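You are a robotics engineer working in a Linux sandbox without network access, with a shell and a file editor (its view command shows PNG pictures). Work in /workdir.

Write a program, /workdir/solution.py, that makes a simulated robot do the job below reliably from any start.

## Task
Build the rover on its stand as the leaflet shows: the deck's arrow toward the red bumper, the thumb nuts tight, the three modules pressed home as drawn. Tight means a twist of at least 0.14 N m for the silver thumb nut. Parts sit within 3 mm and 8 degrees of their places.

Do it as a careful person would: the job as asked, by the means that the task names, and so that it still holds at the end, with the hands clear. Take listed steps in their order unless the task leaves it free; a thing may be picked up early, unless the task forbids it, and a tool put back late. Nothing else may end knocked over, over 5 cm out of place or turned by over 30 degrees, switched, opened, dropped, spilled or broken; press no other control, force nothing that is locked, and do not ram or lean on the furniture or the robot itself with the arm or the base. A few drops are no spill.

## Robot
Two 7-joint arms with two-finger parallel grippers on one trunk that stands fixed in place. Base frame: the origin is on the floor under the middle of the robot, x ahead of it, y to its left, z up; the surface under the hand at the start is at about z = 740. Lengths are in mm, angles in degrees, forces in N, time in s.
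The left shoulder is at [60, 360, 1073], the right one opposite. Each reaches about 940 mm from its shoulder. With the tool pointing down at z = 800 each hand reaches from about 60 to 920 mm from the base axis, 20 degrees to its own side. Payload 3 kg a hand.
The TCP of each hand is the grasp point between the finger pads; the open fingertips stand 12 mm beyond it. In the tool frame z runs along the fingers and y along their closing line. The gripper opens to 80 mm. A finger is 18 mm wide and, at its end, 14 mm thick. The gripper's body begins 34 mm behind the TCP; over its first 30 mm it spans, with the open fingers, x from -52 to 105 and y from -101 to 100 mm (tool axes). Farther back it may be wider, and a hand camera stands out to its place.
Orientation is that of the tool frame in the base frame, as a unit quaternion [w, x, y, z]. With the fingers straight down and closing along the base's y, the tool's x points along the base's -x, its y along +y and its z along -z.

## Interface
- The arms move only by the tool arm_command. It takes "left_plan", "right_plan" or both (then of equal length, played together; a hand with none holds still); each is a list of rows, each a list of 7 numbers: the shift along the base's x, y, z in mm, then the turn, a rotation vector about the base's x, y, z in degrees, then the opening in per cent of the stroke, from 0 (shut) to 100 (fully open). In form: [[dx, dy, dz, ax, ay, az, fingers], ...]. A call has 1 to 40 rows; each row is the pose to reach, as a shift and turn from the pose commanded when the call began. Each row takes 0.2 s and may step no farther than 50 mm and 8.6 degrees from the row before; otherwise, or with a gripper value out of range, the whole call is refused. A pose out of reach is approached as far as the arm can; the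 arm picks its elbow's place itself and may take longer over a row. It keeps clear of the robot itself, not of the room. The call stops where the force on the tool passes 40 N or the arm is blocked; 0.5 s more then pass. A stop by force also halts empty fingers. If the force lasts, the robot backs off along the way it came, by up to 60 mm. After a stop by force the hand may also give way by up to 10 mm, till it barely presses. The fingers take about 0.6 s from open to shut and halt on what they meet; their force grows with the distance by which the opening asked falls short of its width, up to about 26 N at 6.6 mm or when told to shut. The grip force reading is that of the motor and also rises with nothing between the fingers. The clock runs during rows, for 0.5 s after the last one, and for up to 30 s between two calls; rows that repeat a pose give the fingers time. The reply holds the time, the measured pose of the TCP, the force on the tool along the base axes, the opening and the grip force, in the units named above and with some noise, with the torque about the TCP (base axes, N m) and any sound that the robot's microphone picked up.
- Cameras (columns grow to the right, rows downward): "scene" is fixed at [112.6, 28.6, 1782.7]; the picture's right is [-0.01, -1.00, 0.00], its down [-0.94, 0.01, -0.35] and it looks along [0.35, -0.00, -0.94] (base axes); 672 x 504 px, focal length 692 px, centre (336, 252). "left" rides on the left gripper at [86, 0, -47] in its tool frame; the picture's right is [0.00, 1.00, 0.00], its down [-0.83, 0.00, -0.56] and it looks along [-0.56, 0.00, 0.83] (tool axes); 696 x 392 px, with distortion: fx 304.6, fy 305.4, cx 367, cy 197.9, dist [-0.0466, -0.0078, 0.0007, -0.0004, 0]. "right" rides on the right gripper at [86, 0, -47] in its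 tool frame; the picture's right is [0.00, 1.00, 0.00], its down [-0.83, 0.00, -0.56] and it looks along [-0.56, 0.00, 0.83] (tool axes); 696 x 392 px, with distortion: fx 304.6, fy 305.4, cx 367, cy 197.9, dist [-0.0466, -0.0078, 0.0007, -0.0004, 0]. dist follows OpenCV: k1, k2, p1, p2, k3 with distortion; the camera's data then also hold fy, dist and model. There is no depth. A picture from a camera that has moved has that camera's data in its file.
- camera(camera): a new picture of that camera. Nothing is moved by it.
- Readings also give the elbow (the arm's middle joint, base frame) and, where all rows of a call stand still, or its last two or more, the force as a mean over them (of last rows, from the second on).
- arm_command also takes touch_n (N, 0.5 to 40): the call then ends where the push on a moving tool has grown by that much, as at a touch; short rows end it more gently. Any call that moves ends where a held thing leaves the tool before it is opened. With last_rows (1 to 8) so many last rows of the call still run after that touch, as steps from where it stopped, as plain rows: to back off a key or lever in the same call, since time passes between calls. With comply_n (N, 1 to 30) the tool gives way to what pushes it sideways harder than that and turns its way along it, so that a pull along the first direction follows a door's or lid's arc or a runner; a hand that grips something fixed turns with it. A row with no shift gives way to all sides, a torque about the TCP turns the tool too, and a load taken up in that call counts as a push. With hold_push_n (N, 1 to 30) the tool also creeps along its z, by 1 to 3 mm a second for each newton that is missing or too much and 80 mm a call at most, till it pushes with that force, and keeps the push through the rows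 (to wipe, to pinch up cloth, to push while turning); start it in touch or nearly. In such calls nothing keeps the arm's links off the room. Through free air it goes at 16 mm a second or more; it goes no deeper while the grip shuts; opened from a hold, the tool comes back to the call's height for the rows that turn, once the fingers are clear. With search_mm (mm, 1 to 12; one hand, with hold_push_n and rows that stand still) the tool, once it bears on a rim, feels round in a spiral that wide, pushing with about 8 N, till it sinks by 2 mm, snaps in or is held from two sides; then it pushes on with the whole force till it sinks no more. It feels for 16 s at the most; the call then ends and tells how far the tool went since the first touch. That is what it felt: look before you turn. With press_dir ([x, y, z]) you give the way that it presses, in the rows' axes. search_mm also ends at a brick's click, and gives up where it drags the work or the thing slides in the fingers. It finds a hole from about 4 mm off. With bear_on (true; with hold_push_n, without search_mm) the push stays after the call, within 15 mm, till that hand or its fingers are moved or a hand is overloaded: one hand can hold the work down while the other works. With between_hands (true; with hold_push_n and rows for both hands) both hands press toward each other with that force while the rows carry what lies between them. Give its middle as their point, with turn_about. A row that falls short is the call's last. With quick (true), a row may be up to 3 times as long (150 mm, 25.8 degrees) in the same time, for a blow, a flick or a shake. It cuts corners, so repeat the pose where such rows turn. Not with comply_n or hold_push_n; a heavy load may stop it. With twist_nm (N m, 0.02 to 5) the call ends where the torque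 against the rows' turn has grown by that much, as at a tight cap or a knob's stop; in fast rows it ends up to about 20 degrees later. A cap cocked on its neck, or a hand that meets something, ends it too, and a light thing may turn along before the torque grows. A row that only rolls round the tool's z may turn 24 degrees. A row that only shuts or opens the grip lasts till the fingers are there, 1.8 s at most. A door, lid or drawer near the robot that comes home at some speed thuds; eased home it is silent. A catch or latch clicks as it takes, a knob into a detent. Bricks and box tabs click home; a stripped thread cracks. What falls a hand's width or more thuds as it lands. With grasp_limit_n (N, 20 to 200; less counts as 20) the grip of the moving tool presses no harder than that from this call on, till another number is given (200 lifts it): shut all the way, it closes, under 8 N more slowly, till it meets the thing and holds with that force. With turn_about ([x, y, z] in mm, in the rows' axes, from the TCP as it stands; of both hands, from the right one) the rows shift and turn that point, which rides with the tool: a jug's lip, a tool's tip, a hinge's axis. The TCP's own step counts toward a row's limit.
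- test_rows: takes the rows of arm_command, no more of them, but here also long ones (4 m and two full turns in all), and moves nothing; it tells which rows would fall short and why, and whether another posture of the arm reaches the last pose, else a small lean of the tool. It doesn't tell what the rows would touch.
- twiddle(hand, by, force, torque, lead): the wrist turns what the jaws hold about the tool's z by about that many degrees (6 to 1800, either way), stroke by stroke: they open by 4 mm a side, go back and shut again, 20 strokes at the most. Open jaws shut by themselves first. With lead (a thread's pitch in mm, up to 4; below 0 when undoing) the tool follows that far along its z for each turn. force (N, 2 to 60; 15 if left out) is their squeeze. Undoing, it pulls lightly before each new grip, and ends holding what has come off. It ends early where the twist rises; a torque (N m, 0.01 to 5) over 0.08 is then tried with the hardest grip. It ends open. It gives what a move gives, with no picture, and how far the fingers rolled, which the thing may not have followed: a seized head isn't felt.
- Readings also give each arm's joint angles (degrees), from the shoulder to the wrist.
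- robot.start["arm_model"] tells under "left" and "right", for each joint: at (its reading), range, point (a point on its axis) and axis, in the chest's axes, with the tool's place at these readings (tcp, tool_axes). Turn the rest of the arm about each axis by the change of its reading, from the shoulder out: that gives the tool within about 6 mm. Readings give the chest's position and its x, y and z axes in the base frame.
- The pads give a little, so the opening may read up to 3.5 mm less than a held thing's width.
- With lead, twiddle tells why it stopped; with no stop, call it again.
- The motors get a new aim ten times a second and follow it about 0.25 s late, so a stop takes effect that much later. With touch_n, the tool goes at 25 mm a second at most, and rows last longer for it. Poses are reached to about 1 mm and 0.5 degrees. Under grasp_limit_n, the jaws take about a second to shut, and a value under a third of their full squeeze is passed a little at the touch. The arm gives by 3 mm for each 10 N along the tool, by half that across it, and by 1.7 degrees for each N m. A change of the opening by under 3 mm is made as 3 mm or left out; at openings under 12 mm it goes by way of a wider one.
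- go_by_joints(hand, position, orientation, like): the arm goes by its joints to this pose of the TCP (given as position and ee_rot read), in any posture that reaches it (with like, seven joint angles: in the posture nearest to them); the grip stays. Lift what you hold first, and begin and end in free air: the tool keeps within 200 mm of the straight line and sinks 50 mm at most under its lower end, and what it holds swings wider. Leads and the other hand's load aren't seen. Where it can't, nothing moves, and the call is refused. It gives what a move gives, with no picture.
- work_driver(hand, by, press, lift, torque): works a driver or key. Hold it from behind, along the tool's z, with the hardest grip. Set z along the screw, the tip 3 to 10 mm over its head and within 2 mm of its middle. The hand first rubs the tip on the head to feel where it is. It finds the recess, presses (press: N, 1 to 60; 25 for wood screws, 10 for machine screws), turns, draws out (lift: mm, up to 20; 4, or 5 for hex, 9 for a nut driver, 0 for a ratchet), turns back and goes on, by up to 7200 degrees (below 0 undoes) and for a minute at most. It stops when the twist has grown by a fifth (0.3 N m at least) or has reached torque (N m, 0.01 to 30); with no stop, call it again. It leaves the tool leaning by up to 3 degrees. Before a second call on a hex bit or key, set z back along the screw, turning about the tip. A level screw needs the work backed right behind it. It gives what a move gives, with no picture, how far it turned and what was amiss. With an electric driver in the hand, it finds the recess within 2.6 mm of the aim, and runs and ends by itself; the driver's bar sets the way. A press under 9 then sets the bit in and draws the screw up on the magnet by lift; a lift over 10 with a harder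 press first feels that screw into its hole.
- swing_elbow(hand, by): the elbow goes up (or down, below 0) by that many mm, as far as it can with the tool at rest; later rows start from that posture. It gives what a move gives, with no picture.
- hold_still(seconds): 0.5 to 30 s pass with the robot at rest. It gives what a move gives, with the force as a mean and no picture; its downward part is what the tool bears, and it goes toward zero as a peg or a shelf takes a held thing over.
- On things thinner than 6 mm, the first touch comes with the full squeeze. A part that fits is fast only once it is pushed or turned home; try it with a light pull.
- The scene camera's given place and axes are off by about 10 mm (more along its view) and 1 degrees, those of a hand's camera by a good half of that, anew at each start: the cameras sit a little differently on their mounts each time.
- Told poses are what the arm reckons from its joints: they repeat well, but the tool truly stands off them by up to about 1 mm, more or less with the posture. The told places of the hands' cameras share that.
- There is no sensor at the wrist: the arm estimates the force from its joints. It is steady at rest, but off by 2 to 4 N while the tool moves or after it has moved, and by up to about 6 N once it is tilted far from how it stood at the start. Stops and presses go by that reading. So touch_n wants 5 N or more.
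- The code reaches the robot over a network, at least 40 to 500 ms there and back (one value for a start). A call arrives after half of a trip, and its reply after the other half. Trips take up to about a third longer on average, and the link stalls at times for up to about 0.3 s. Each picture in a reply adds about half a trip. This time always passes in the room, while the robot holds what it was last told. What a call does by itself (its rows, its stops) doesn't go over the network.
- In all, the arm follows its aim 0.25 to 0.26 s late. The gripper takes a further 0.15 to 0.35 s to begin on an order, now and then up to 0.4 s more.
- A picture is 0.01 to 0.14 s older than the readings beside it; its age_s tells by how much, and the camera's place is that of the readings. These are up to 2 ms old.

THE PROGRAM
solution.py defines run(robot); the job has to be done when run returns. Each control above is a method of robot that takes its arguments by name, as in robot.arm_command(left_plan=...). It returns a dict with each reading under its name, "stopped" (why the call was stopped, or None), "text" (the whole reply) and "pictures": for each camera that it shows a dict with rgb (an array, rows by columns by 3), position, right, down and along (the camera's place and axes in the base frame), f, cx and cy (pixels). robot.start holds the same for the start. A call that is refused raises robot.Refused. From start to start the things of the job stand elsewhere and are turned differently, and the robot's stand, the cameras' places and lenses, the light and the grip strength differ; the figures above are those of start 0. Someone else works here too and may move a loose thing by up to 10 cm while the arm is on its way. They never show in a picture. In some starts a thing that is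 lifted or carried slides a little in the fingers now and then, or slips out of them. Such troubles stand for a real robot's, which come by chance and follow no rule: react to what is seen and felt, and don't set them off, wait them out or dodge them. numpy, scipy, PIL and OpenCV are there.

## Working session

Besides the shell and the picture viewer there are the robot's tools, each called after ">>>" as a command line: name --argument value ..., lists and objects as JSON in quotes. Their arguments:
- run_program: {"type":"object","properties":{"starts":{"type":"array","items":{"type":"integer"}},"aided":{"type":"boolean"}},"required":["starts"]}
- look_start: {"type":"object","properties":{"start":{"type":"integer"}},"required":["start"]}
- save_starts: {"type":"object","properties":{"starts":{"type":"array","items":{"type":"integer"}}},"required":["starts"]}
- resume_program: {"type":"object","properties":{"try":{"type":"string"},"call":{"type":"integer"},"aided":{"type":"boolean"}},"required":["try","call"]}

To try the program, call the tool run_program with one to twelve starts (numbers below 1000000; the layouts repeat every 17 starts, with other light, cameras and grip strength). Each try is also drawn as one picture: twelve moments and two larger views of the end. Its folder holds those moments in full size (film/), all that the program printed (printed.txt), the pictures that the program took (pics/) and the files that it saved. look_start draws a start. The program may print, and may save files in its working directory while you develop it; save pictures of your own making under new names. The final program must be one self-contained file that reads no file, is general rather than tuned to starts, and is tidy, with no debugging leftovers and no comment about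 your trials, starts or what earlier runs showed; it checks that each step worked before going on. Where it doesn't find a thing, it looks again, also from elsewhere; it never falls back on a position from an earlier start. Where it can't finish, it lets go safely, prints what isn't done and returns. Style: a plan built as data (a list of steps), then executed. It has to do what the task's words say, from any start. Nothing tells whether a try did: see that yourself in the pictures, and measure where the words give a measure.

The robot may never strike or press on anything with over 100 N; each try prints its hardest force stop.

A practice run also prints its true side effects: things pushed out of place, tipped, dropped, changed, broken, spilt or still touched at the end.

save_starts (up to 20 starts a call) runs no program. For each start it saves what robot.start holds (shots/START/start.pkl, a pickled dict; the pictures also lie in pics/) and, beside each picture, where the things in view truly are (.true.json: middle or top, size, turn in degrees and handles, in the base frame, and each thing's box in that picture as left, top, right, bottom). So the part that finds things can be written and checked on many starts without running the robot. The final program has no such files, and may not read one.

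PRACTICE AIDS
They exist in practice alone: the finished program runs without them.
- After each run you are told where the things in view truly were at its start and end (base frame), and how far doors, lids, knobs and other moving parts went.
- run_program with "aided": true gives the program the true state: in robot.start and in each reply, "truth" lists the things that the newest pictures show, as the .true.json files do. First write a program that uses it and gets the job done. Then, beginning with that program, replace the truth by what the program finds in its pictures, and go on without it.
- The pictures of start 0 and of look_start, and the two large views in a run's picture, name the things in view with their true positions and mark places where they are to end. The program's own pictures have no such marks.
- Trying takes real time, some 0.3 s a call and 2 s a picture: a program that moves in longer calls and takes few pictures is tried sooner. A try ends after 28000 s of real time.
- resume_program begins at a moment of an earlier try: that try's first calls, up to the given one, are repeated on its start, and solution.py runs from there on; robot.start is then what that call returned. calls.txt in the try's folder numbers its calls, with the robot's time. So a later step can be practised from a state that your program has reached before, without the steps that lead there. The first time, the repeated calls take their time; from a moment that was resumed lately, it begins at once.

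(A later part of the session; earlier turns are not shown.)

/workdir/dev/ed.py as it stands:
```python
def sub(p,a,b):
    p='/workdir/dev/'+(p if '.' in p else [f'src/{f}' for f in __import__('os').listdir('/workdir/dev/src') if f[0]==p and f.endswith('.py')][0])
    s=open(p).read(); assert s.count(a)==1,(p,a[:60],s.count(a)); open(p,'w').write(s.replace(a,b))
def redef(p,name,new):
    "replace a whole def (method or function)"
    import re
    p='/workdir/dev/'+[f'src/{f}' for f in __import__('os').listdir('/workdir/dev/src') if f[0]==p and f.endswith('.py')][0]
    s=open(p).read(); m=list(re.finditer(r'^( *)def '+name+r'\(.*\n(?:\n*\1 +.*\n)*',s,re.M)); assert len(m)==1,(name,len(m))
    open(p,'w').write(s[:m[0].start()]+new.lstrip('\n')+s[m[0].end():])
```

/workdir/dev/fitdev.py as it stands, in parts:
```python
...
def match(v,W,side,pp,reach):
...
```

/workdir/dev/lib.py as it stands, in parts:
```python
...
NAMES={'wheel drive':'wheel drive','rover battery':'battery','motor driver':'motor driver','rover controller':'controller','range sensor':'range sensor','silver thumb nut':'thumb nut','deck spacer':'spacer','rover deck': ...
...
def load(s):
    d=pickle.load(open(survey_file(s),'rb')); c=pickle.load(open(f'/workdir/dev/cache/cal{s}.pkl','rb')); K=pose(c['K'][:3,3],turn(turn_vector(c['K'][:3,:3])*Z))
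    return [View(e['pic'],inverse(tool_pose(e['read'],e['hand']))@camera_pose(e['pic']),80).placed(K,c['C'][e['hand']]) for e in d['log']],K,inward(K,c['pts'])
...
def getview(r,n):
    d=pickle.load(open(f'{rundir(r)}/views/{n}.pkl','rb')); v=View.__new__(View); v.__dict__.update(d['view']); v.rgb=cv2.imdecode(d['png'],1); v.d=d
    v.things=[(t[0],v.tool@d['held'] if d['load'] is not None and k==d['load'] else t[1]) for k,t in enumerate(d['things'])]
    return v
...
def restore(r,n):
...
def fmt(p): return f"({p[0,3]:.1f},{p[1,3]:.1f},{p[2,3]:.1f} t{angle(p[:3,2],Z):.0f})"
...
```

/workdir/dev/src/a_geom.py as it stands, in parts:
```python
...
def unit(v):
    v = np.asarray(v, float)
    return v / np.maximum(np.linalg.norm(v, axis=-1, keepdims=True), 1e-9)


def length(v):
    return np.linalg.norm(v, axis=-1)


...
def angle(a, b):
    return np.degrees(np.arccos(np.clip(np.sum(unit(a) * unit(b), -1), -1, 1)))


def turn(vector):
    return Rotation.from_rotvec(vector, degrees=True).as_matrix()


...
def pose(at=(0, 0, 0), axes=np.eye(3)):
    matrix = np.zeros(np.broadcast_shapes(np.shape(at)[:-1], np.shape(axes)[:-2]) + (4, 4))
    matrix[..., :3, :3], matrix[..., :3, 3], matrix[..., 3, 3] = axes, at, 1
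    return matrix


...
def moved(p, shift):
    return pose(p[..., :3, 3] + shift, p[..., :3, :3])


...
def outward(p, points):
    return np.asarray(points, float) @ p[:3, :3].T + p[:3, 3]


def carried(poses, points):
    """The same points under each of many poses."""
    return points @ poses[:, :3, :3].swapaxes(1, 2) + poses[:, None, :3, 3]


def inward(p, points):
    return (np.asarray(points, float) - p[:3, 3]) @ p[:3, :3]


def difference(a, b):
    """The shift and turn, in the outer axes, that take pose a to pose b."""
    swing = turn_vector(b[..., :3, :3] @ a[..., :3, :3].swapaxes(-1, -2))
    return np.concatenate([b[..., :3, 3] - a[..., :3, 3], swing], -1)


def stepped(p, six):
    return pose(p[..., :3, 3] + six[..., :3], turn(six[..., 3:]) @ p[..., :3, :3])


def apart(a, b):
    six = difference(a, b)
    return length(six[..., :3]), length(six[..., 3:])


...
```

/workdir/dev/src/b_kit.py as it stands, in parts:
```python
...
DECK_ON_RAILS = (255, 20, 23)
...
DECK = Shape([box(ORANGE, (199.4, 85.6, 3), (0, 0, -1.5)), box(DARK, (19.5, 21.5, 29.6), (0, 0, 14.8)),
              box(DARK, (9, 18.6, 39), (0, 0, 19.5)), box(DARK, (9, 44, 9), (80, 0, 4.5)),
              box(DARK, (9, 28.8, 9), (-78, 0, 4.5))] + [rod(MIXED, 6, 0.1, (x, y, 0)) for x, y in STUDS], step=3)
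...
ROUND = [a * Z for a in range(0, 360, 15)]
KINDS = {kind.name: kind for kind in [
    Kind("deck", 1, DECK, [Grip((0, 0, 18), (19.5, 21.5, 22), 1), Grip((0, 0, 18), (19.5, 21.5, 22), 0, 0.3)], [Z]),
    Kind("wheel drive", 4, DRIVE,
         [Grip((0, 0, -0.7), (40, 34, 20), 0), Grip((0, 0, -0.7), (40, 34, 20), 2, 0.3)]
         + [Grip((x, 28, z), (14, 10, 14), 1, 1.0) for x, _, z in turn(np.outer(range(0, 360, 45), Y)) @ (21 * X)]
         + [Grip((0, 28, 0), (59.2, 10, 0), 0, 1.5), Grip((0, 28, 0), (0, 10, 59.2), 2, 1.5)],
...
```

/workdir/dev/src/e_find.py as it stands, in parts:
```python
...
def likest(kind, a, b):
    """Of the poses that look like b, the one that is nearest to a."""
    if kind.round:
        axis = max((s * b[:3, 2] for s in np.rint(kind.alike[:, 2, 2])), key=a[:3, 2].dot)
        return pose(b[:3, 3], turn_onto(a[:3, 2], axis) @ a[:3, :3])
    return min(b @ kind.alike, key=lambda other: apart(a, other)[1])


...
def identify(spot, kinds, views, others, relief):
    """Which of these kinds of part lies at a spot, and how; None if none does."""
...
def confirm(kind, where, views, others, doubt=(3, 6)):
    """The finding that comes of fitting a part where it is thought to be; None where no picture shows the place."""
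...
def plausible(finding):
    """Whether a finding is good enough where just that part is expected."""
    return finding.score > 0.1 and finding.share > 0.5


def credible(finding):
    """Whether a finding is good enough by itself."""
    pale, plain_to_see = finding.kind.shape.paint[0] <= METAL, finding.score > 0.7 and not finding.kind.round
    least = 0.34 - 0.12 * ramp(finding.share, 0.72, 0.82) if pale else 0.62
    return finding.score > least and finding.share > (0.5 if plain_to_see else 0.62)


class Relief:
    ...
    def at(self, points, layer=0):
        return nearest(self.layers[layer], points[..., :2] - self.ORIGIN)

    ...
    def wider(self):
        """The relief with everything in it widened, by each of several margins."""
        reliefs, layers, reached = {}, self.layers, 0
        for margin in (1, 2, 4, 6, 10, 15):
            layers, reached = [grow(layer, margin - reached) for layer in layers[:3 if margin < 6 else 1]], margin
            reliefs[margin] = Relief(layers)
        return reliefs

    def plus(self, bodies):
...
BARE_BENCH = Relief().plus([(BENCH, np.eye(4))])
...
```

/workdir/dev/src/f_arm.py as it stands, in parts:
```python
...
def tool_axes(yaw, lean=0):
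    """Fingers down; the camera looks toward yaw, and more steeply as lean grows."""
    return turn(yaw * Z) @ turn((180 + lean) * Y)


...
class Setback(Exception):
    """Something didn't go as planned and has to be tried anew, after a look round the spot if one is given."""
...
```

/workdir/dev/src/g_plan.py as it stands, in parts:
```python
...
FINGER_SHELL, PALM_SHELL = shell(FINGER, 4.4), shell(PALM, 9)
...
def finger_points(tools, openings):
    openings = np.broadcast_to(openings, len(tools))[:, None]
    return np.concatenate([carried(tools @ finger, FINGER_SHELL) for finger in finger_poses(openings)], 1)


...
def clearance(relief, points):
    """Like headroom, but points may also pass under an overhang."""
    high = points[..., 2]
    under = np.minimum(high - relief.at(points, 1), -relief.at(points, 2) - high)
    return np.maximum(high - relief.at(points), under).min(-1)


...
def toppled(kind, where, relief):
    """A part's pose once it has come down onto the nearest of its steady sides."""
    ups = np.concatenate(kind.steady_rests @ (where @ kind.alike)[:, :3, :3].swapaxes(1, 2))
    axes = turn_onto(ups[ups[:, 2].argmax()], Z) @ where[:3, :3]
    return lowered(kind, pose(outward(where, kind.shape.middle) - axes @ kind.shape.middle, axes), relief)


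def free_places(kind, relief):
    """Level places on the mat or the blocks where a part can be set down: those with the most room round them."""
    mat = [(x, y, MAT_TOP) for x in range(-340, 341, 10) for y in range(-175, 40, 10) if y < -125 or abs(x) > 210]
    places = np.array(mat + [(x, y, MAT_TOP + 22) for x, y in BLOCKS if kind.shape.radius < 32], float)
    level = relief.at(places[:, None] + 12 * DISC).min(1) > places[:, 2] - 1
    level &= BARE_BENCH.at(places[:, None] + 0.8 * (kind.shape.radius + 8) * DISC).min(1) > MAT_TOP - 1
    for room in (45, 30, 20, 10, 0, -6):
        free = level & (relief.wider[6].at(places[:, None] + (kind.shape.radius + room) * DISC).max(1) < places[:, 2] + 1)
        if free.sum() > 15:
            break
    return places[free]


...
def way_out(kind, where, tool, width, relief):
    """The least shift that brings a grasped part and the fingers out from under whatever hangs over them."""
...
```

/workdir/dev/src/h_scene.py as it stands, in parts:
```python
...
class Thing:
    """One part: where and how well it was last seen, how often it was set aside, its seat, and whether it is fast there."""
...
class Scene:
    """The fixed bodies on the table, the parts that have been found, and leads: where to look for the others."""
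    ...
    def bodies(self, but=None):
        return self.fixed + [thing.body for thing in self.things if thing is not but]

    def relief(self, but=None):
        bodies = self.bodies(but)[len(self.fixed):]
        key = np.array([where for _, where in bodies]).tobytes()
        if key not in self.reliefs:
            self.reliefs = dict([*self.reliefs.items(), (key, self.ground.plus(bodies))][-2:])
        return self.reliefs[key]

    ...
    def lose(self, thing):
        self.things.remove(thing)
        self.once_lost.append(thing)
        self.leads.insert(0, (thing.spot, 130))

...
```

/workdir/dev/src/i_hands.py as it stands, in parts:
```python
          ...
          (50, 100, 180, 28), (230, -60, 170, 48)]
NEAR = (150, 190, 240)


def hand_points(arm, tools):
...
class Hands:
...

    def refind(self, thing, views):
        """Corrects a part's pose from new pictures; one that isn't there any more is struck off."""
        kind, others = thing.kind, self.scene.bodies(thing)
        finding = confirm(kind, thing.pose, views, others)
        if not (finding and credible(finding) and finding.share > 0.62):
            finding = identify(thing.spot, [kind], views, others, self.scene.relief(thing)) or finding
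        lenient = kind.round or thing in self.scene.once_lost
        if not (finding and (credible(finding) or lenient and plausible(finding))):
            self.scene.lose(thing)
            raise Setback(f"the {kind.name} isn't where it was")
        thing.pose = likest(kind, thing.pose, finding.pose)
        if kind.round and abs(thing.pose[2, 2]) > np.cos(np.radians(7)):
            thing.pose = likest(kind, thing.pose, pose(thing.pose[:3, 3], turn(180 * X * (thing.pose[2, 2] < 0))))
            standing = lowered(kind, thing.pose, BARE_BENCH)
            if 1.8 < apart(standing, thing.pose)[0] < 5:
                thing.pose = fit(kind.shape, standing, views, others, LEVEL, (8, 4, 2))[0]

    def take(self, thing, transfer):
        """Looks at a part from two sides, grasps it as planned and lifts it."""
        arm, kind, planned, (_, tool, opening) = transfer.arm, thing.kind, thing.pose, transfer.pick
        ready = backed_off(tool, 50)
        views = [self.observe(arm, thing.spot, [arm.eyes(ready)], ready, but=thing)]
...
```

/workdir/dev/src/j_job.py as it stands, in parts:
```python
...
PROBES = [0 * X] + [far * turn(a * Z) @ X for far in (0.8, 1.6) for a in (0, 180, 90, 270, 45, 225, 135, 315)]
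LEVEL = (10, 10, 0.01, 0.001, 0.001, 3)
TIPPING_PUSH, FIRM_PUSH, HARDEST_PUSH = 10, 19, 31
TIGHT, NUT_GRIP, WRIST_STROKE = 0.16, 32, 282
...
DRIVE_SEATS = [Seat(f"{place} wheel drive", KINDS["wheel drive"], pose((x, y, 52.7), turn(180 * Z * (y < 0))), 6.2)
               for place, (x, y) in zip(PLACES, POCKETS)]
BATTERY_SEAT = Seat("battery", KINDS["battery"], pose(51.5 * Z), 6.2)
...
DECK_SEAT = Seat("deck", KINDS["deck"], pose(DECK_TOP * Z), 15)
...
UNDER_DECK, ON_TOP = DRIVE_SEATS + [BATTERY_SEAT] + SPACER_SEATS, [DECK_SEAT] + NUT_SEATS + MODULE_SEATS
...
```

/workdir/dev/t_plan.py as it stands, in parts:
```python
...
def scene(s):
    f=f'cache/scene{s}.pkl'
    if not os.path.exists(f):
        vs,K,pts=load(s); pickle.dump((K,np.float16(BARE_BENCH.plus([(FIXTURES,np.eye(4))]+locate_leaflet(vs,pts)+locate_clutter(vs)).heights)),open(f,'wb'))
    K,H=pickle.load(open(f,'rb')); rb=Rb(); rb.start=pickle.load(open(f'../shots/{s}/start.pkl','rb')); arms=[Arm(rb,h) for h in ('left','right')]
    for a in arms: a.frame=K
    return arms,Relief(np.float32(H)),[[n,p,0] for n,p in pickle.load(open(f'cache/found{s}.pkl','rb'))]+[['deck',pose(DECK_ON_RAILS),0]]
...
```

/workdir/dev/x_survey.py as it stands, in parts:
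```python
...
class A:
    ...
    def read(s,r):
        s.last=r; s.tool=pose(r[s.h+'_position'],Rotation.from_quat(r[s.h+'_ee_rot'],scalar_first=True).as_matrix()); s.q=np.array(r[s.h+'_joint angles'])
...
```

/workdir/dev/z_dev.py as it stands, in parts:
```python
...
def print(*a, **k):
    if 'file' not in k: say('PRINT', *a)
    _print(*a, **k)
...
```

```bash
cd /workdir/dev; cat lib.py | head -60; cat > t_way.py <<'E'
from lib import *
sc=Scene([])
rng=np.random.default_rng(1)
cases=[('thumb nut',pose((10,-100,14)),[]),('thumb nut',pose((55,-100,14),turn(180*X)),[]),('spacer',pose((55,-100,20)),[]),('motor driver',pose((222,-95,19.6)),[]),('controller',pose((285,-95,19.3)),[]),('range sensor',pose((342,-95,29)),[]),
 ('range sensor',pose((0,0,122)),[(DECK,DECK_SEAT.pose)]),('controller',pose((80,0,83)),[(DECK,DECK_SEAT.pose)]),('thumb nut',pose((40,36,79)),[(DECK,DECK_SEAT.pose)]),('spacer',pose((40,36,54)),[]),('wheel drive',DRIVE_SEATS[0].pose,[]),('battery',BATTERY_SEAT.pose,[]),('deck',DECK_SEAT.pose,[(s.kind.shape,s.pose) for s in UNDER_DECK]),('deck',pose(DECK_ON_RAILS),[])]
for name,p,more in cases:
    kind=KINDS[name]; rel=sc.ground.plus(more); res=[]
    for k in range(20):
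        q=stepped(p,rng.normal(size=6)*(0.6,0.6,0.5,1.5,1.5,1.5))
        tool=pose(outward(q,kind.shape.middle)+(kind.shape.high[2]+3)*Z,tool_axes(90))
        res.append(int(round(length(way_out(kind,q,tool,20,rel)[:2]))))
    print(name,p[:3,3],res)
E
python t_way.py
```

```text
import glob,pickle,time,sys,os
os.environ['OMP_NUM_THREADS']=os.environ['OPENBLAS_NUM_THREADS']='1'
for _f in sorted(glob.glob('/workdir/dev/src/*.py')): exec(compile(open(_f).read(),_f,'exec'))
np.set_printoptions(precision=2,suppress=True,linewidth=170)
def survey_file(s): return glob.glob(f'/workdir/runs/00[78]_start{s or 17}/survey.pkl')[0]
def save(name,ims,cols,sc=1):
    ims=[cv2.resize(np.clip(i,0,255).astype(np.uint8),None,fx=sc,fy=sc,interpolation=cv2.INTER_CUBIC if sc>1 else cv2.INTER_AREA) for i in ims]
    ims=[i if i.ndim==3 else np.dstack([i]*3) for i in ims]
    h=max(i.shape[0] for i in ims); w=max(i.shape[1] for i in ims)
    W=np.zeros((h*((len(ims)+cols-1)//cols),w*cols,3),np.uint8)
    for k,i in enumerate(ims): W[h*(k//cols):h*(k//cols)+i.shape[0],w*(k%cols):w*(k%cols)+i.shape[1]]=i
    cv2.imwrite('/workdir/v/'+name+'.jpg',W[...,::-1],[1,92])
TRUTH=pickle.load(open('/workdir/dev/truth.pkl','rb'))
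NAMES={'wheel drive':'wheel drive','rover battery':'battery','motor driver':'motor driver','rover controller':'controller','range sensor':'range sensor','silver thumb nut':'thumb nut','deck spacer':'spacer','rover deck':'deck'}
def true_kit(s): return pose(np.array([x['centre'] for x in TRUTH[s%17] if x['name']=='rover deck'][0])+(-20,255,-41),turn(-90*Z))
def load(s):
    d=pickle.load(open(survey_file(s),'rb')); c=pickle.load(open(f'/workdir/dev/cache/cal{s}.pkl','rb')); K=pose(c['K'][:3,3],turn(turn_vector(c['K'][:3,:3])*Z))
    return [View(e['pic'],inverse(tool_pose(e['read'],e['hand']))@camera_pose(e['pic']),80).placed(K,c['C'][e['hand']]) for e in d['log']],K,inward(K,c['pts'])
def crop(v,spot,half,bodies=(),size=360,others=()):
    """aimed crop with outlines of bodies"""
    spot=np.array(spot,float); far=length(spot-v.eye); ax=v.pose[:3,:3]@turn_onto(Z,inward(v.pose,spot)); f=size/2*far/half
    st=(np.arange(size)-(size-1)/2)/f; rays=np.dstack([*np.meshgrid(st,st),np.ones((size,size))])@ax.T
    im=np.clip(sample(v.balanced,v.project(v.eye+far*rays),cv2.INTER_CUBIC),0,255); im=(255*(im/255)**.8).astype(np.uint8)
    for sh,P in bodies:
        k=outline(sh,P,v.eye,[b for b in list(bodies)+list(others) if b[1] is not P])[0]; c=(outward(P,sh.edges[0][k])-v.eye)@ax
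        for q in c[:,:2]/c[:,2:]*f+(size-1)/2:
            if abs(q).max()<5000: cv2.circle(im,tuple(np.rint(q*8).astype(int).tolist()),6,(255,0,255),-1,cv2.LINE_AA,3)
    return im
def load4():
    K=true_kit(0); out=[]
    for h,H in (('l','left'),('r','right')):
        x=pickle.load(open(f'/workdir/dev/cal_{h}.pkl','rb'))['x']
        for f in sorted(glob.glob(f'/workdir/runs/004_start0/{h}[0-9]*.pkl')):
            d=pickle.load(open(f,'rb')); r=[v for k,v in d.items() if isinstance(v,dict) and H+'_position' in v][0]
            out.append(View(d['pic'],inverse(tool_pose(r,H))@camera_pose(d['pic']),80).placed(K,nudge(x)))
    return out,K
def rundir(r): return glob.glob(f'/workdir/runs/*{r.split("/")[0]}_start{r.split("/")[1]}')[0]
def getview(r,n):
    d=pickle.load(open(f'{rundir(r)}/views/{n}.pkl','rb')); v=View.__new__(View); v.__dict__.update(d['view']); v.rgb=cv2.imdecode(d['png'],1); v.d=d
    v.things=[(t[0],v.tool@d['held'] if d['load'] is not None and k==d['load'] else t[1]) for k,t in enumerate(d['things'])]
    return v
def viewnums(r): return sorted(int(os.path.basename(f)[:-4]) for f in glob.glob(rundir(r)+'/views/*.pkl'))
class Refused(Exception): pass
class FakeRobot:
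    start={}; Refused=Refused
def restore(r,n):
    d=pickle.load(open(f'{rundir(r)}/ck{n}.pkl','rb')); b=Builder.__new__(Builder); b.arms=[]
    for x in d['arms']:
        a=Arm.__new__(Arm); a.linkage=Linkage.__new__(Linkage); a.linkage.__dict__.update(x.pop('link')); a.barred=[]; a.__dict__.update(x,load=None); b.arms.append(a)
    b.working=next((a for a in b.arms if a.side==d['working']),None)
    b.scene=Scene([(Shape([Solid(*x) for x in s],st),p) for s,st,p in d['fixed']])
    for n,p,seat,so,*fast in d['things']:
        t=Thing(KINDS[n],p); t.fast=any(fast); t.stopovers=so; t.seat=next((s for s in SEATS if s.name==seat),None); b.scene.things.append(t)
    return b
def fmt(p): return f"({p[0,3]:.1f},{p[1,3]:.1f},{p[2,3]:.1f} t{angle(p[:3,2],Z):.0f})"
def ftr(tr): return tr and f"{tr.arm.side} c{tr.cost:.1f} w{tr.width:.0f} op{tr.pick.opening:.0f}/{tr.put.opening:.0f} {angle(tr.pick.tool[:3,2],-Z):.0f}/{angle(tr.put.tool[:3,2],-Z):.0f} -> {fmt(tr.put.tool@tr.held)}"
thumb nut [  10. -100.   14.] [3, 3, 3, 3, 0, 10, 10, 3, 3, 0, 0, 3, 3, 3, 3, 3, 0, 3, 3, 0]
thumb nut [  55. -100.   14.] [0, 6, 0, 6, 6, 6, 6, 6, 6, 3, 6, 6, 3, 6, 6, 6, 6, 0, 6, 6]
spacer [  55. -100.   20.] [10, 10, 10, 10, 10, 10, 10, 10, 10, 10, 10, 10, 0, 10, 10, 10, 10, 10, 10, 10]
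motor driver [222.  -95.   19.6] [10, 0, 10, 0, 6, 10, 0, 10, 10, 6, 0, 0, 6, 10, 10, 6, 6, 6, 0, 0]
controller [285.  -95.   19.3] [6, 6, 6, 6, 6, 6, 0, 6, 6, 6, 6, 6, 6, 6, 6, 6, 6, 6, 6, 6]
range sensor [342. -95.  29.] [10, 10, 10, 10, 10, 6, 0, 10, 10, 10, 6, 6, 10, 10, 10, 10, 10, 10, 6, 10]
range sensor [  0.   0. 122.] [10, 10, 10, 10, 10, 10, 10, 10, 10, 10, 10, 10, 10, 6, 10, 10, 10, 10, 10, 10]
controller [80.  0. 83.] [6, 6, 6, 0, 6, 6, 6, 6, 6, 6, 6, 6, 6, 6, 6, 6, 6, 6, 6, 6]
thumb nut [40. 36. 79.] [3, 3, 3, 3, 3, 3, 3, 3, 3, 3, 0, 3, 3, 3, 15, 3, 3, 10, 3, 3]
spacer [40. 36. 54.] [10, 10, 10, 10, 10, 10, 10, 10, 10, 10, 10, 10, 10, 10, 10, 10, 10, 0, 10, 10]
wheel drive [-84.   26.   52.7] [6, 6, 6, 6, 10, 3, 6, 0, 6, 6, 6, 6, 6, 6, 6, 10, 6, 6, 3, 6]
battery [ 0.   0.  51.5] [6, 6, 6, 6, 6, 6, 10, 6, 3, 6, 6, 6, 6, 6, 6, 6, 6, 6, 6, 6]
deck [ 0.  0. 69.] [6, 6, 6, 6, 6, 6, 6, 6, 6, 6, 6, 6, 6, 6, 6, 6, 6, 6, 6, 6]
deck [255.  20.  23.] [0, 0, 0, 0, 0, 0, 0, 0, 0, 0, 0, 0, 0, 0, 0, 0, 0, 0, 0, 0]
```

```bash
cd /workdir/dev; grep -l way_out *.py; python - <<'E'
from ed import *
redef('g','way_out','''def way_out(kind, where, tool, width, relief):
    """The least shift that brings a grasped part and the fingers out from under whatever hangs over them."""
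    def overhung(points):
        top, floor, ceiling = (relief.wider[1].at(points, layer) for layer in range(3))
        return (floor < points[..., 2]) & (points[..., 2] < np.minimum(top, 8 - ceiling))

    rays = 3 * Z + np.array([[far * turn(a) @ X for far in (0, 3, 6, 10, 15, 21, 28, 36, 45)] for a in ROUND])
    shifts = rays.reshape(-1, 3)
    points, fingers = carried(moved(where, shifts), kind.skin), finger_points(moved(tool, shifts), width)
    covered = np.maximum(overhung(points).mean(1), 0.01) + 0.3 * overhung(fingers).any(1)
    sunken = -clearance(relief, points)
    hand = np.concatenate([fingers, carried(moved(tool, shifts), PALM_SHELL)], 1)
    blocked = (sunken > max(sunken[0], 0) + 1) + 0.05 * np.sum(clearance(relief.wider[1], hand[:, :, None]) < 1.2, 1)
    costs = covered + 0.002 * length(shifts) + np.maximum.accumulate(blocked.reshape(rays.shape[:2]), 1).ravel()
    return shifts[costs.argmin()]''')
E
cat >> t_way.py <<'E'
rel=sc.ground.plus([(s.kind.shape,s.pose) for s in UNDER_DECK])
for name,p in [('thumb nut',pose((0,-50,14))),('thumb nut',pose((0,-45,14))),('thumb nut',pose((20,-54,14))),('thumb nut',pose((84,-66,14))),('thumb nut',pose((128,0,14))),('spacer',pose((0,-48,20))),('spacer',pose((0,-50,14),turn(90*X)))]:
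    kind=KINDS[name]; res=[]
    for k in range(5):
        q=stepped(p,rng.normal(size=6)*(0.6,0.6,0.5,1.5,1.5,1.5))
        tool=pose(outward(q,kind.shape.middle)+12*Z+8*unit(q[:3,3]*(abs(q[0,3])>100,1,0)),tool_axes(90 if abs(q[0,3])<100 else 180,-40))
        res.append(way_out(kind,q,tool,20,rel)[:2].round())
    print(name,p[:3,3],*res)
E
python t_way.py | cut -c1-130
```

```text
solution_018dev.py
t1.py
t_out.py
t_way.py
thumb nut [  10. -100.   14.] [0, 0, 0, 0, 0, 0, 0, 0, 0, 0, 0, 0, 0, 0, 0, 0, 0, 0, 0, 0]
thumb nut [  55. -100.   14.] [0, 0, 0, 0, 0, 0, 0, 0, 0, 0, 0, 0, 0, 0, 0, 0, 0, 0, 0, 0]
spacer [  55. -100.   20.] [0, 0, 0, 0, 0, 0, 0, 0, 0, 0, 0, 0, 0, 0, 0, 0, 0, 0, 0, 0]
motor driver [222.  -95.   19.6] [0, 0, 0, 0, 0, 0, 0, 0, 0, 0, 0, 0, 0, 0, 0, 0, 0, 0, 0, 0]
controller [285.  -95.   19.3] [0, 0, 0, 0, 0, 0, 0, 0, 0, 0, 0, 0, 0, 0, 0, 0, 0, 0, 0, 0]
range sensor [342. -95.  29.] [0, 0, 0, 0, 0, 0, 0, 0, 0, 0, 0, 0, 0, 0, 0, 0, 0, 0, 0, 0]
range sensor [  0.   0. 122.] [0, 0, 0, 0, 0, 0, 0, 0, 0, 0, 0, 0, 0, 0, 0, 0, 0, 0, 0, 0]
controller [80.  0. 83.] [0, 0, 0, 0, 0, 0, 0, 0, 0, 0, 0, 0, 0, 0, 0, 0, 0, 0, 0, 0]
thumb nut [40. 36. 79.] [0, 0, 0, 0, 0, 0, 0, 0, 0, 0, 0, 0, 0, 0, 0, 0, 0, 0, 0, 0]
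spacer [40. 36. 54.] [0, 0, 0, 0, 0, 0, 0, 0, 0, 0, 0, 0, 0, 0, 0, 0, 0, 0, 0, 0]
wheel drive [-84.   26.   52.7] [0, 0, 0, 0, 0, 3, 0, 0, 3, 0, 3, 0, 0, 0, 0, 0, 0, 0, 0, 0]
battery [ 0.   0.  51.5] [3, 0, 0, 0, 0, 0, 0, 0, 3, 3, 0, 0, 0, 0, 0, 0, 0, 0, 3, 0]
deck [ 0.  0. 69.] [0, 0, 0, 0, 0, 0, 0, 0, 0, 0, 0, 0, 0, 0, 0, 0, 0, 0, 0, 0]
deck [255.  20.  23.] [0, 0, 0, 0, 0, 0, 0, 0, 0, 0, 0, 0, 0, 0, 0, 0, 0, 0, 0, 0]
thumb nut [  0. -50.  14.] [-5. -9.] [-5. -9.] [-5. -9.] [-5. -9.] [ -3. -10.]
thumb nut [  0. -45.  14.] [ -8. -13.] [ -8. -13.] [ -8. -13.] [ -8. -13.] [ -8. -13.]
thumb nut [ 20. -54.  14.] [-4. -4.] [-1. -3.] [-4. -4.] [-4. -4.] [-2. -3.]
thumb nut [ 84. -66.  14.] [-7. -7.] [-0. -6.] [-0. -6.] [-3. -5.] [-3. -5.]
thumb nut [128.   0.  14.] [10.  0.] [10.  0.] [10.  0.] [10.  0.] [10.  0.]
spacer [  0. -48.  20.] [-3. -5.] [-2. -6.] [-3. -5.] [-2. -6.] [-3. -5.]
spacer [  0. -50.  14.] [-5. -9.] [-5. -9.] [ -3. -10.] [ -3. -10.] [-5. -9.]
```

```bash
cd /workdir/dev; python - <<'E'
from ed import *
sub('g','np.minimum(top, 8 - ceiling)','np.minimum(top, 6 - ceiling)')
E
cat > t_lev.py <<'E'
from lib import *
import re
want=sys.argv[2].split(',')
for d in sorted(glob.glob(f'/workdir/runs/{sys.argv[1]}_start*')):
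    r=sys.argv[1]+'/'+d.split('start')[1]
    L=open(d+'/log.txt').read().splitlines()
    cks=sorted(int(os.path.basename(f)[2:-4]) for f in glob.glob(d+'/ck*.pkl'))
    b=restore(r,cks[2]); looks=[]
    for l in L:
        m=re.match(r'#(\d+) TAKE (.*?) \((.*?) t',l)
        if m: name=m.group(2); at=np.array(eval(m.group(3))); looks=[]
        m=re.match(r'#(\d+)\s+look',l)
        if m: looks.append(int(m.group(1)))
        if re.match(r'#(\d+)\s+refind',l) and len(looks)==2 and any(w in name for w in want):
            vs=[getview(r,n) for n in looks]
            b.scene.things=[Thing(KINDS[n],p) for n,p in vs[-1].things]
            th=min((t for t in b.scene.things if t.kind.name==name),key=lambda t:length(t.pose[:3,3]-at))
            p0=th.pose; b.refind(th,vs); kind=th.kind; oth=b.scene.bodies(th)
            lev=toppled(kind,th.pose,b.scene.relief(th))
            f0=confirm(kind,th.pose,vs,oth,(0.05,0.05)); f1=confirm(kind,lev,vs,oth,LEVEL); f2=confirm(kind,lev,vs,oth,(10,10,1,0.001,0.001,3))
            print(r,looks[-1],name[:7],fmt(th.pose),'off',np.round(apart(lev,th.pose),1),f'{f0.share:.2f} {f1.share:.2f} {f2.share:.2f}',np.round(difference(f1.pose,f2.pose)[2],1))
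E
python t_lev.py 024 range,battery; python t_lev.py 018 range
```

```text
024/102 290 battery (-93.1,-90.6,17.4 t0) off [0.1 0.4] 0.84 0.84 0.84 -0.3
024/102 1133 range s (270.6,113.8,7.0 t92) off [1. 2.] 0.68 0.57 0.62 0.7
024/102 1153 range s (-73.4,-147.9,13.1 t88) off [0.9 2.6] 0.60 0.58 0.57 -0.8
024/104 244 battery (-23.6,-163.9,18.5 t1) off [1.  0.7] 0.83 0.66 0.84 0.9
024/104 1036 range s (422.0,-130.1,5.2 t89) off [0.8 0.9] 0.70 0.65 0.69 -0.6
024/104 1056 range s (-98.0,-149.2,13.1 t91) off [0.9 1.5] 0.67 0.64 0.66 -0.5
024/105 496 battery (-233.0,91.5,16.6 t11) off [ 0.9 11.2] 0.71 0.32 0.35 -0.5
024/105 1569 range s (301.0,109.6,7.0 t92) off [1.1 2.2] 0.63 0.55 0.61 0.5
024/105 1587 range s (300.2,109.1,6.1 t92) off [0.2 1.7] 0.59 0.56 0.56 0.1
024/105 1629 range s (-103.8,-152.7,19.6 t89) off [0.4 1.4] 0.74 0.66 0.72 -0.5
024/105 1648 range s (3.0,-166.9,19.8 t90) off [0.2 0.3] 0.73 0.72 0.73 -0.2
024/105 1679 range s (5.3,-167.6,19.6 t88) off [0.4 1.9] 0.74 0.61 0.69 -0.6
024/105 1698 range s (-276.5,15.8,41.4 t90) off [0.6 0.6] 0.77 0.71 0.76 -0.6
024/106 124 battery (-122.7,-52.7,17.9 t1) off [39.8  1.1] 0.71 0.13 0.13 -0.0
024/106 321 battery (-70.4,-135.4,17.1 t0) off [0.4 0. ] 0.52 0.44 0.47 -0.3
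024/106 1184 range s (429.9,-54.3,6.9 t91) off [0.9 2.7] 0.51 0.50 0.53 0.4
024/106 1203 range s (153.7,-163.7,13.0 t94) off [1.  4.2] 0.66 0.60 0.62 -0.6
024/107 241 battery (-10.7,-177.8,18.1 t1) off [0.6 0.7] 0.71 0.76 0.71 0.6
024/107 1100 range s (414.5,-104.9,6.7 t89) off [0.7 1.8] 0.59 0.59 0.60 0.3
024/107 1118 range s (-63.0,-167.6,13.8 t89) off [0.2 3.3] 0.68 0.59 0.60 -0.7
024/107 1136 range s (-63.1,-167.1,14.7 t90) off [0.7 0.4] 0.59 0.52 0.58 0.6
024/107 1154 range s (-81.5,-168.3,13.2 t101) off [ 1.1 11.8] 0.58 0.54 0.59 -0.7
024/107 1221 range s (0.9,-0.6,122.0 t9) off [ 6.7 81.1] 0.57 0.27 0.26 -0.1
024/109 259 battery (-122.1,-174.4,18.3 t1) off [0.8 0.9] 0.67 0.59 0.63 0.8
024/109 1066 range s (428.6,-87.0,7.5 t92) off [1.5 2.1] 0.60 0.53 0.55 0.9
024/109 1084 range s (-91.9,-148.4,13.5 t95) off [0.7 9.4] 0.54 0.57 0.57 -1.0
024/109 1103 range s (-92.4,-147.3,14.7 t91) off [0.7 1.7] 0.62 0.59 0.59 0.4
024/109 1121 range s (-111.0,-169.9,13.2 t91) off [0.9 1.9] 0.63 0.60 0.62 -0.7
024/112 353 battery (-30.4,-111.9,17.6 t1) off [0.1 0.8] 0.70 0.68 0.68 -0.0
024/112 1210 range s (339.5,-95.1,31.5 t1) off [17.6 89. ] 0.63 0.13 0.16 0.7
024/114 274 battery (-197.3,92.1,16.3 t17) off [ 1.2 16.9] 0.83 0.22 0.29 -1.5
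024/114 1084 range s (349.2,-119.5,13.6 t92) off [0.4 2.4] 0.71 0.68 0.69 -0.1
024/116 228 range s (206.8,104.5,10.7 t99) off [ 3.3 10.4] 0.65 0.44 0.44 -0.9
024/116 392 battery (-184.7,-178.0,17.7 t0) off [0.2 0.4] 0.82 0.81 0.82 0.2
024/116 1182 range s (-292.6,-170.1,13.2 t86) off [0.8 3.8] 0.73 0.69 0.70 -0.4
024/116 1203 range s (-109.7,-158.2,13.3 t92) off [0.8 2. ] 0.64 0.60 0.63 -0.5
024/13 245 battery (-52.3,-174.7,18.7 t1) off [1.2 0.6] 0.74 0.52 0.73 1.1
024/13 1014 range s (236.5,-68.3,14.6 t91) off [0.6 0.6] 0.56 0.53 0.57 0.5
024/13 1032 range s (-82.1,-168.7,13.4 t91) off [0.6 1.5] 0.62 0.59 0.58 -0.6Traceback (most recent call last):
  File "/workdir/dev/t_lev.py", line 8, in <module>
    b=restore(r,cks[2]); looks=[]
                ~~~^^^
IndexError: list index out of range
```

```bash
cd /workdir/dev; python - <<'E'
s=open('t_lev.py').read()
s=s.replace("    b=restore(r,cks[2]); looks=[]","    b=restore(r,cks[2]); looks=[]; T=dict(pickle.load(open(d+'/truth.pkl','rb')))")
s=s.replace("p0=th.pose; b.refind(th,vs);","p0=th.pose\n            try: b.refind(th,vs)\n            except Setback: continue\n           ")
s=s[:s.index("            f0=confirm")]+'''            ts=[t for t in T.get(looks[-1],[]) if NAMES.get(t['name'])==name]
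            if not ts: continue
            t=min(ts,key=lambda t:length(np.array(t['centre'])-outward(b.arms[0].frame,th.spot))); tt=t.get('tilt',0)
            f0=confirm(kind,th.pose,vs,oth,(0.05,0.05)); f2=confirm(kind,lev,vs,oth,(10,10,1,0.001,0.001,3))
            mm,dg=apart(lev,th.pose)
            e=lambda p:min(abs(angle(s*p[:3,2],Z)-tt) for s in ((1,-1) if name=='spacer' else (1,)))
            ok=mm<3 and dg<14 and f2.share>f0.share-0.08
            R.setdefault(name,[]).append((e(th.pose),e(f2.pose) if ok else e(th.pose),ok))
            if max(R[name][-1][:2])>2.5: print(r,looks[-1],name[:7],fmt(th.pose),'true',tt,'off',np.round((mm,dg),1),f'{f0.share:.2f} {f2.share:.2f}',ok,np.round(R[name][-1][:2],1))
for k,v in R.items(): print(k,len(v),np.sqrt(np.mean(np.square(v),0)))
'''
s=s.replace("want=sys","R={}\nwant=sys")
open('t_lev.py','w').write(s)
E
python t_lev.py 024 drive,contr,nut,spacer,range,batt | tail -50
```

```text
024/102 112 control (110.3,-75.4,18.2 t4) true 0 off [0.9 4.4] 0.75 0.68 True [4.4 0. ]
024/105 176 motor d (116.6,81.3,17.4 t3) true 0 off [0.2 2.7] 0.73 0.70 True [2.7 0. ]
024/105 347 wheel d (-168.1,-34.7,31.5 t162) true 90 off [ 6.8 15.6] 0.58 0.13 False [72.1 72.1]
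024/105 367 wheel d (-168.6,-34.5,31.7 t95) true 90 off [0.2 5.1] 0.56 0.54 True [5. 0.]
024/105 1146 thumb n (20.2,-172.3,16.9 t85) true 90 off [1.8 5.6] 0.57 0.51 True [4.8 0. ]
024/105 1405 control (444.8,-120.8,9.5 t4) true 0 off [0.3 3.8] 0.68 0.65 True [3.8 0. ]
024/105 1437 control (507.9,-162.1,9.5 t3) true 0 off [0.3 2.9] 0.67 0.66 True [2.9 0. ]
024/106 815 thumb n (-24.4,-201.7,10.9 t48) true 44 off [ 0.2 42.1] 0.76 0.32 False [4. 4.]
024/106 1089 control (448.7,-111.1,7.8 t49) true 45 off [0.8 4.4] 0.75 0.70 True [4.4 0. ]
024/107 90 control (120.1,121.5,9.0 t4) true 0 off [0.3 3.5] 0.72 0.75 True [3.5 0. ]
024/107 1024 control (318.9,-163.5,17.6 t3) true 0 off [0.3 3. ] 0.66 0.63 True [3. 0.]
024/13 939 control (455.2,-29.1,10.3 t5) true 0 off [1.  5.3] 0.60 0.62 True [5.3 0. ]
thumb nut 58 [0.98 0.56 0.96]
controller 18 [2.76 0.48 0.97]
wheel drive 52 [10.04 10.01  0.81]
battery 11 [0.9  0.44 0.85]
spacer 53 [0.37 0.   0.98]
motor driver 15 [0.98 0.31 0.97]
range sensor 12 [1.03 0.04 0.96]
```

```bash
cd /workdir/dev; cp -r src src_024; python - <<'E'
from ed import *
redef('i','refind','''    def refind(self, thing, views):
        """Corrects a part's pose from new pictures; one that isn't there any more is struck off.

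        A part that seems to lie about on one of its steady sides lies just so, unless the pictures speak against it.
        """
        kind, others, relief = thing.kind, self.scene.bodies(thing), self.scene.relief(thing)
        finding = confirm(kind, thing.pose, views, others)
        if not (finding and credible(finding) and finding.share > 0.62):
            finding = identify(thing.spot, [kind], views, others, relief) or finding
        lenient = kind.round or thing in self.scene.once_lost
        if not (finding and (credible(finding) or lenient and plausible(finding))):
            self.scene.lose(thing)
            raise Setback(f"the {kind.name} isn't where it was")
        thing.pose = likest(kind, thing.pose, finding.pose)
        for resting in (toppled(kind, thing.pose, support) for support in (BARE_BENCH, relief)):
            mm, degrees = apart(resting, thing.pose)
            level = mm < 5 and degrees < 14 and confirm(kind, resting, views, others, AT_REST)
            if level and level.share > finding.share - (0.2 if kind.round and degrees < 7 else 0.08):
                thing.pose = level.pose
                break
''')
sub('i','NEAR = (150, 190, 240)\n','NEAR = (150, 190, 240)\nLEVEL, AT_REST = (10, 10, 0.01, 0.001, 0.001, 3), (10, 10, 0.3, 0.001, 0.001, 3)\n')
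sub('j','LEVEL = (10, 10, 0.01, 0.001, 0.001, 3)\n','')
E
sed -n '/def refind/,/def take/p' src/i_hands.py | head -30; cat src/z_dev.py 2>/dev/null | head -5; ls; cat build.sh
```

```text
    def refind(self, thing, views):
        """Corrects a part's pose from new pictures; one that isn't there any more is struck off.

        A part that seems to lie about on one of its steady sides lies just so, unless the pictures speak against it.
        """
        kind, others, relief = thing.kind, self.scene.bodies(thing), self.scene.relief(thing)
        finding = confirm(kind, thing.pose, views, others)
        if not (finding and credible(finding) and finding.share > 0.62):
            finding = identify(thing.spot, [kind], views, others, relief) or finding
        lenient = kind.round or thing in self.scene.once_lost
        if not (finding and (credible(finding) or lenient and plausible(finding))):
            self.scene.lose(thing)
            raise Setback(f"the {kind.name} isn't where it was")
        thing.pose = likest(kind, thing.pose, finding.pose)
        for resting in (toppled(kind, thing.pose, support) for support in (BARE_BENCH, relief)):
            mm, degrees = apart(resting, thing.pose)
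            level = mm < 5 and degrees < 14 and confirm(kind, resting, views, others, AT_REST)
            if level and level.share > finding.share - (0.2 if kind.round and degrees < 7 else 0.08):
                thing.pose = level.pose
                break

    def take(self, thing, transfer):
L
build.sh
cache
cal0.py
cal_l.pkl
cal_r.pkl
dry.py
e1.py
e2.py
e3.py
ed.py
fitdev.py
geo.py
heldstat.py
lib.py
m1.py
m2.py
m3.py
pushes.py
pushplot.py
sheet.py
show.py
slidstat.py
sm.sh
solution_018dev.py
src
src_014
src_015
src_018
src_024
t1.py
t2.py
t3.py
t4.py
t_acc.py
t_board.py
t_box.py
t_cal.py
t_con.py
t_fin.py
t_find.py
t_graze.py
t_graze2.py
t_hold.py
t_kit.py
t_leaf.py
t_lev.py
t_list.py
t_near.py
t_ortho.py
t_out.py
t_over.py
t_piv.py
t_plan.py
t_scene.py
t_see.py
t_slid.py
t_spots.py
t_tmp.py
t_way.py
t_why.py
tilts.py
tr.py
truth.pkl
vw.py
x_base.py
x_drag.py
x_nut.py
x_nut2.py
x_nut3.py
x_over.py
x_short.py
x_survey.py
z_dev.py
#!/usr/bin/env bash
# build.sh            -> final solution;  build.sh dev "python lines" [extra file] -> with logging wrapper
cd /workdir/dev
cat src/*.py > ../solution.py
if [ "$1" = dev ]; then cat z_dev.py >> ../solution.py; [ -n "$3" ] && cat $3 >> ../solution.py; echo "$2" >> ../solution.py; fi
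python -m py_compile ../solution.py && wc -l ../solution.py
```

```bash
cd /workdir/dev; python - <<'E'
from ed import *
redef('i','refind','''    def refind(self, thing, views):
        """Corrects a part's pose from new pictures; one that isn't there any more is struck off."""
        kind, others, relief = thing.kind, self.scene.bodies(thing), self.scene.relief(thing)
        finding = confirm(kind, thing.pose, views, others)
        if not (finding and credible(finding) and finding.share > 0.62):
            finding = identify(thing.spot, [kind], views, others, relief) or finding
        lenient = kind.round or thing in self.scene.once_lost
        if not (finding and (credible(finding) or lenient and plausible(finding))):
            self.scene.lose(thing)
            raise Setback(f"the {kind.name} isn't where it was")
        thing.pose = likest(kind, thing.pose, at_rest(finding, views, others, relief).pose)
''')
sub('i','LEVEL, AT_REST = (10, 10, 0.01, 0.001, 0.001, 3), (10, 10, 0.3, 0.001, 0.001, 3)\n','')
sub('j','TIPPING_PUSH,','LEVEL = (10, 10, 0.01, 0.001, 0.001, 3)\nTIPPING_PUSH,') if False else None
s=open('src/j_job.py').read()
s=s.replace('TIPPING_PUSH, FIRM_PUSH, HARDEST_PUSH =','LEVEL = (10, 10, 0.01, 0.001, 0.001, 3)\nTIPPING_PUSH, FIRM_PUSH, HARDEST_PUSH =',1)
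open('src/j_job.py','w').write(s)
sub('g','def free_places(kind, relief):','''def at_rest(finding, views, others, relief):
    """A part that seems to lie about on a steady side lies just so, unless the pictures speak against it."""
    options = []
    for resting in (toppled(finding.kind, finding.pose, support) for support in (BARE_BENCH, relief)):
        mm, degrees = apart(resting, finding.pose)
        level = mm < 5 and degrees < 14 and confirm(finding.kind, resting, views, others, (10, 10, 0.5, 0.001, 0.001, 3))
        if level and level.share > finding.share - (0.2 if finding.kind.round and degrees < 7 else 0.08):
            options.append(level)
    return max(options, key=merit, default=finding)


def free_places(kind, relief):''')
E
cat > t_lev2.py <<'E'
from lib import *
import re
R={}
for d in sorted(glob.glob(f'/workdir/runs/{sys.argv[1]}_start*')):
    r=sys.argv[1]+'/'+d.split('start')[1]
    L=open(d+'/log.txt').read().splitlines()
    cks=sorted(int(os.path.basename(f)[2:-4]) for f in glob.glob(d+'/ck*.pkl'))
    b=restore(r,cks[2]); looks=[]; T=dict(pickle.load(open(d+'/truth.pkl','rb')))
    for l in L:
        m=re.match(r'#(\d+) TAKE (.*?) \((.*?) t',l)
        if m: name=m.group(2); at=np.array(eval(m.group(3))); looks=[]
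        m=re.match(r'#(\d+)\s+look',l)
        if m: looks.append(int(m.group(1)))
        m=re.match(r'#(\d+)\s+refind (.*)',l)
        if m and len(looks)==2:
            vs=[getview(r,n) for n in looks]
            b.scene.things=[Thing(KINDS[n],p) for n,p in vs[-1].things]
            th=min((t for t in b.scene.things if t.kind.name==name),key=lambda t:length(t.pose[:3,3]-at))
            old=stepped(th.pose,np.array(m.group(2).split(),float))
            try: b.refind(th,vs)
            except Setback: print(r,looks,'lost'); continue
            ts=[t for t in T.get(looks[-1],[]) if NAMES.get(t['name'])==name]
            if not ts: continue
            t=min(ts,key=lambda t:length(np.array(t['centre'])-outward(b.arms[0].frame,th.spot))); tt=t.get('tilt',0)
            e=lambda p:min(abs(angle(s*p[:3,2],Z)-tt) for s in ((1,-1) if name=='spacer' else (1,)))
            dd=difference(old,th.pose)
            R.setdefault(name,[]).append((e(old),e(th.pose),length(dd[:2]),dd[2]))
            if e(th.pose)>2.5 or length(dd[:3])>1.3: print(r,looks[-1],name[:7],fmt(old),fmt(th.pose),'true',tt,inward(b.arms[0].frame,np.array(t['centre'],float)).round(1))
for k,v in R.items(): print(k,len(v),np.sqrt(np.mean(np.square(v),0)))
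E
python t_lev2.py 024 | tail -40
```

```text
024/105 347 wheel d (-167.9,-34.7,31.2 t163) (-168.1,-34.7,31.5 t162) true 90 [-173.   -42.6   32.8]
024/105 448 wheel d (-295.9,-134.5,22.6 t25) (-295.5,-134.6,23.9 t26) true 26 [-294.1 -142.5   27.8]
024/105 1057 thumb n (-47.6,-103.2,12.8 t180) (-48.0,-104.1,13.8 t180) true 180 [ -48.  -104.6   13.8]
024/105 1146 thumb n (20.2,-172.3,16.9 t85) (19.8,-171.9,18.6 t90) true 90 [  18.9 -172.6   17.8]
024/106 815 thumb n (-24.4,-201.7,11.0 t48) (-24.4,-201.7,10.9 t48) true 44 [ -24.5 -201.9    8.3]
024/109 289 spacer (66.0,104.2,13.7 t180) (65.9,103.3,12.0 t180) true 0 [ 66.  104.4  12. ]
024/112 383 spacer (95.5,76.2,19.9 t0) (96.9,77.5,23.5 t1) true 0 [96.3 76.  19.9]
024/112 947 thumb n (1.7,-206.5,12.7 t91) (1.9,-206.2,11.4 t90) true 90 [   2.5 -206.8    9.9]
thumb nut 58 [0.97 0.56 0.24 0.42]
controller 18 [2.58 0.48 0.12 0.26]
wheel drive 52 [10.22 10.01  0.18  0.33]
battery 11 [0.71 0.29 0.22 0.12]
spacer 53 [0.37 0.08 0.32 0.61]
deck 10 [0.2  0.2  0.04 0.03]
motor driver 15 [0.98 0.31 0.06 0.24]
range sensor 12 [2.2  0.22 0.32 0.3 ]
```

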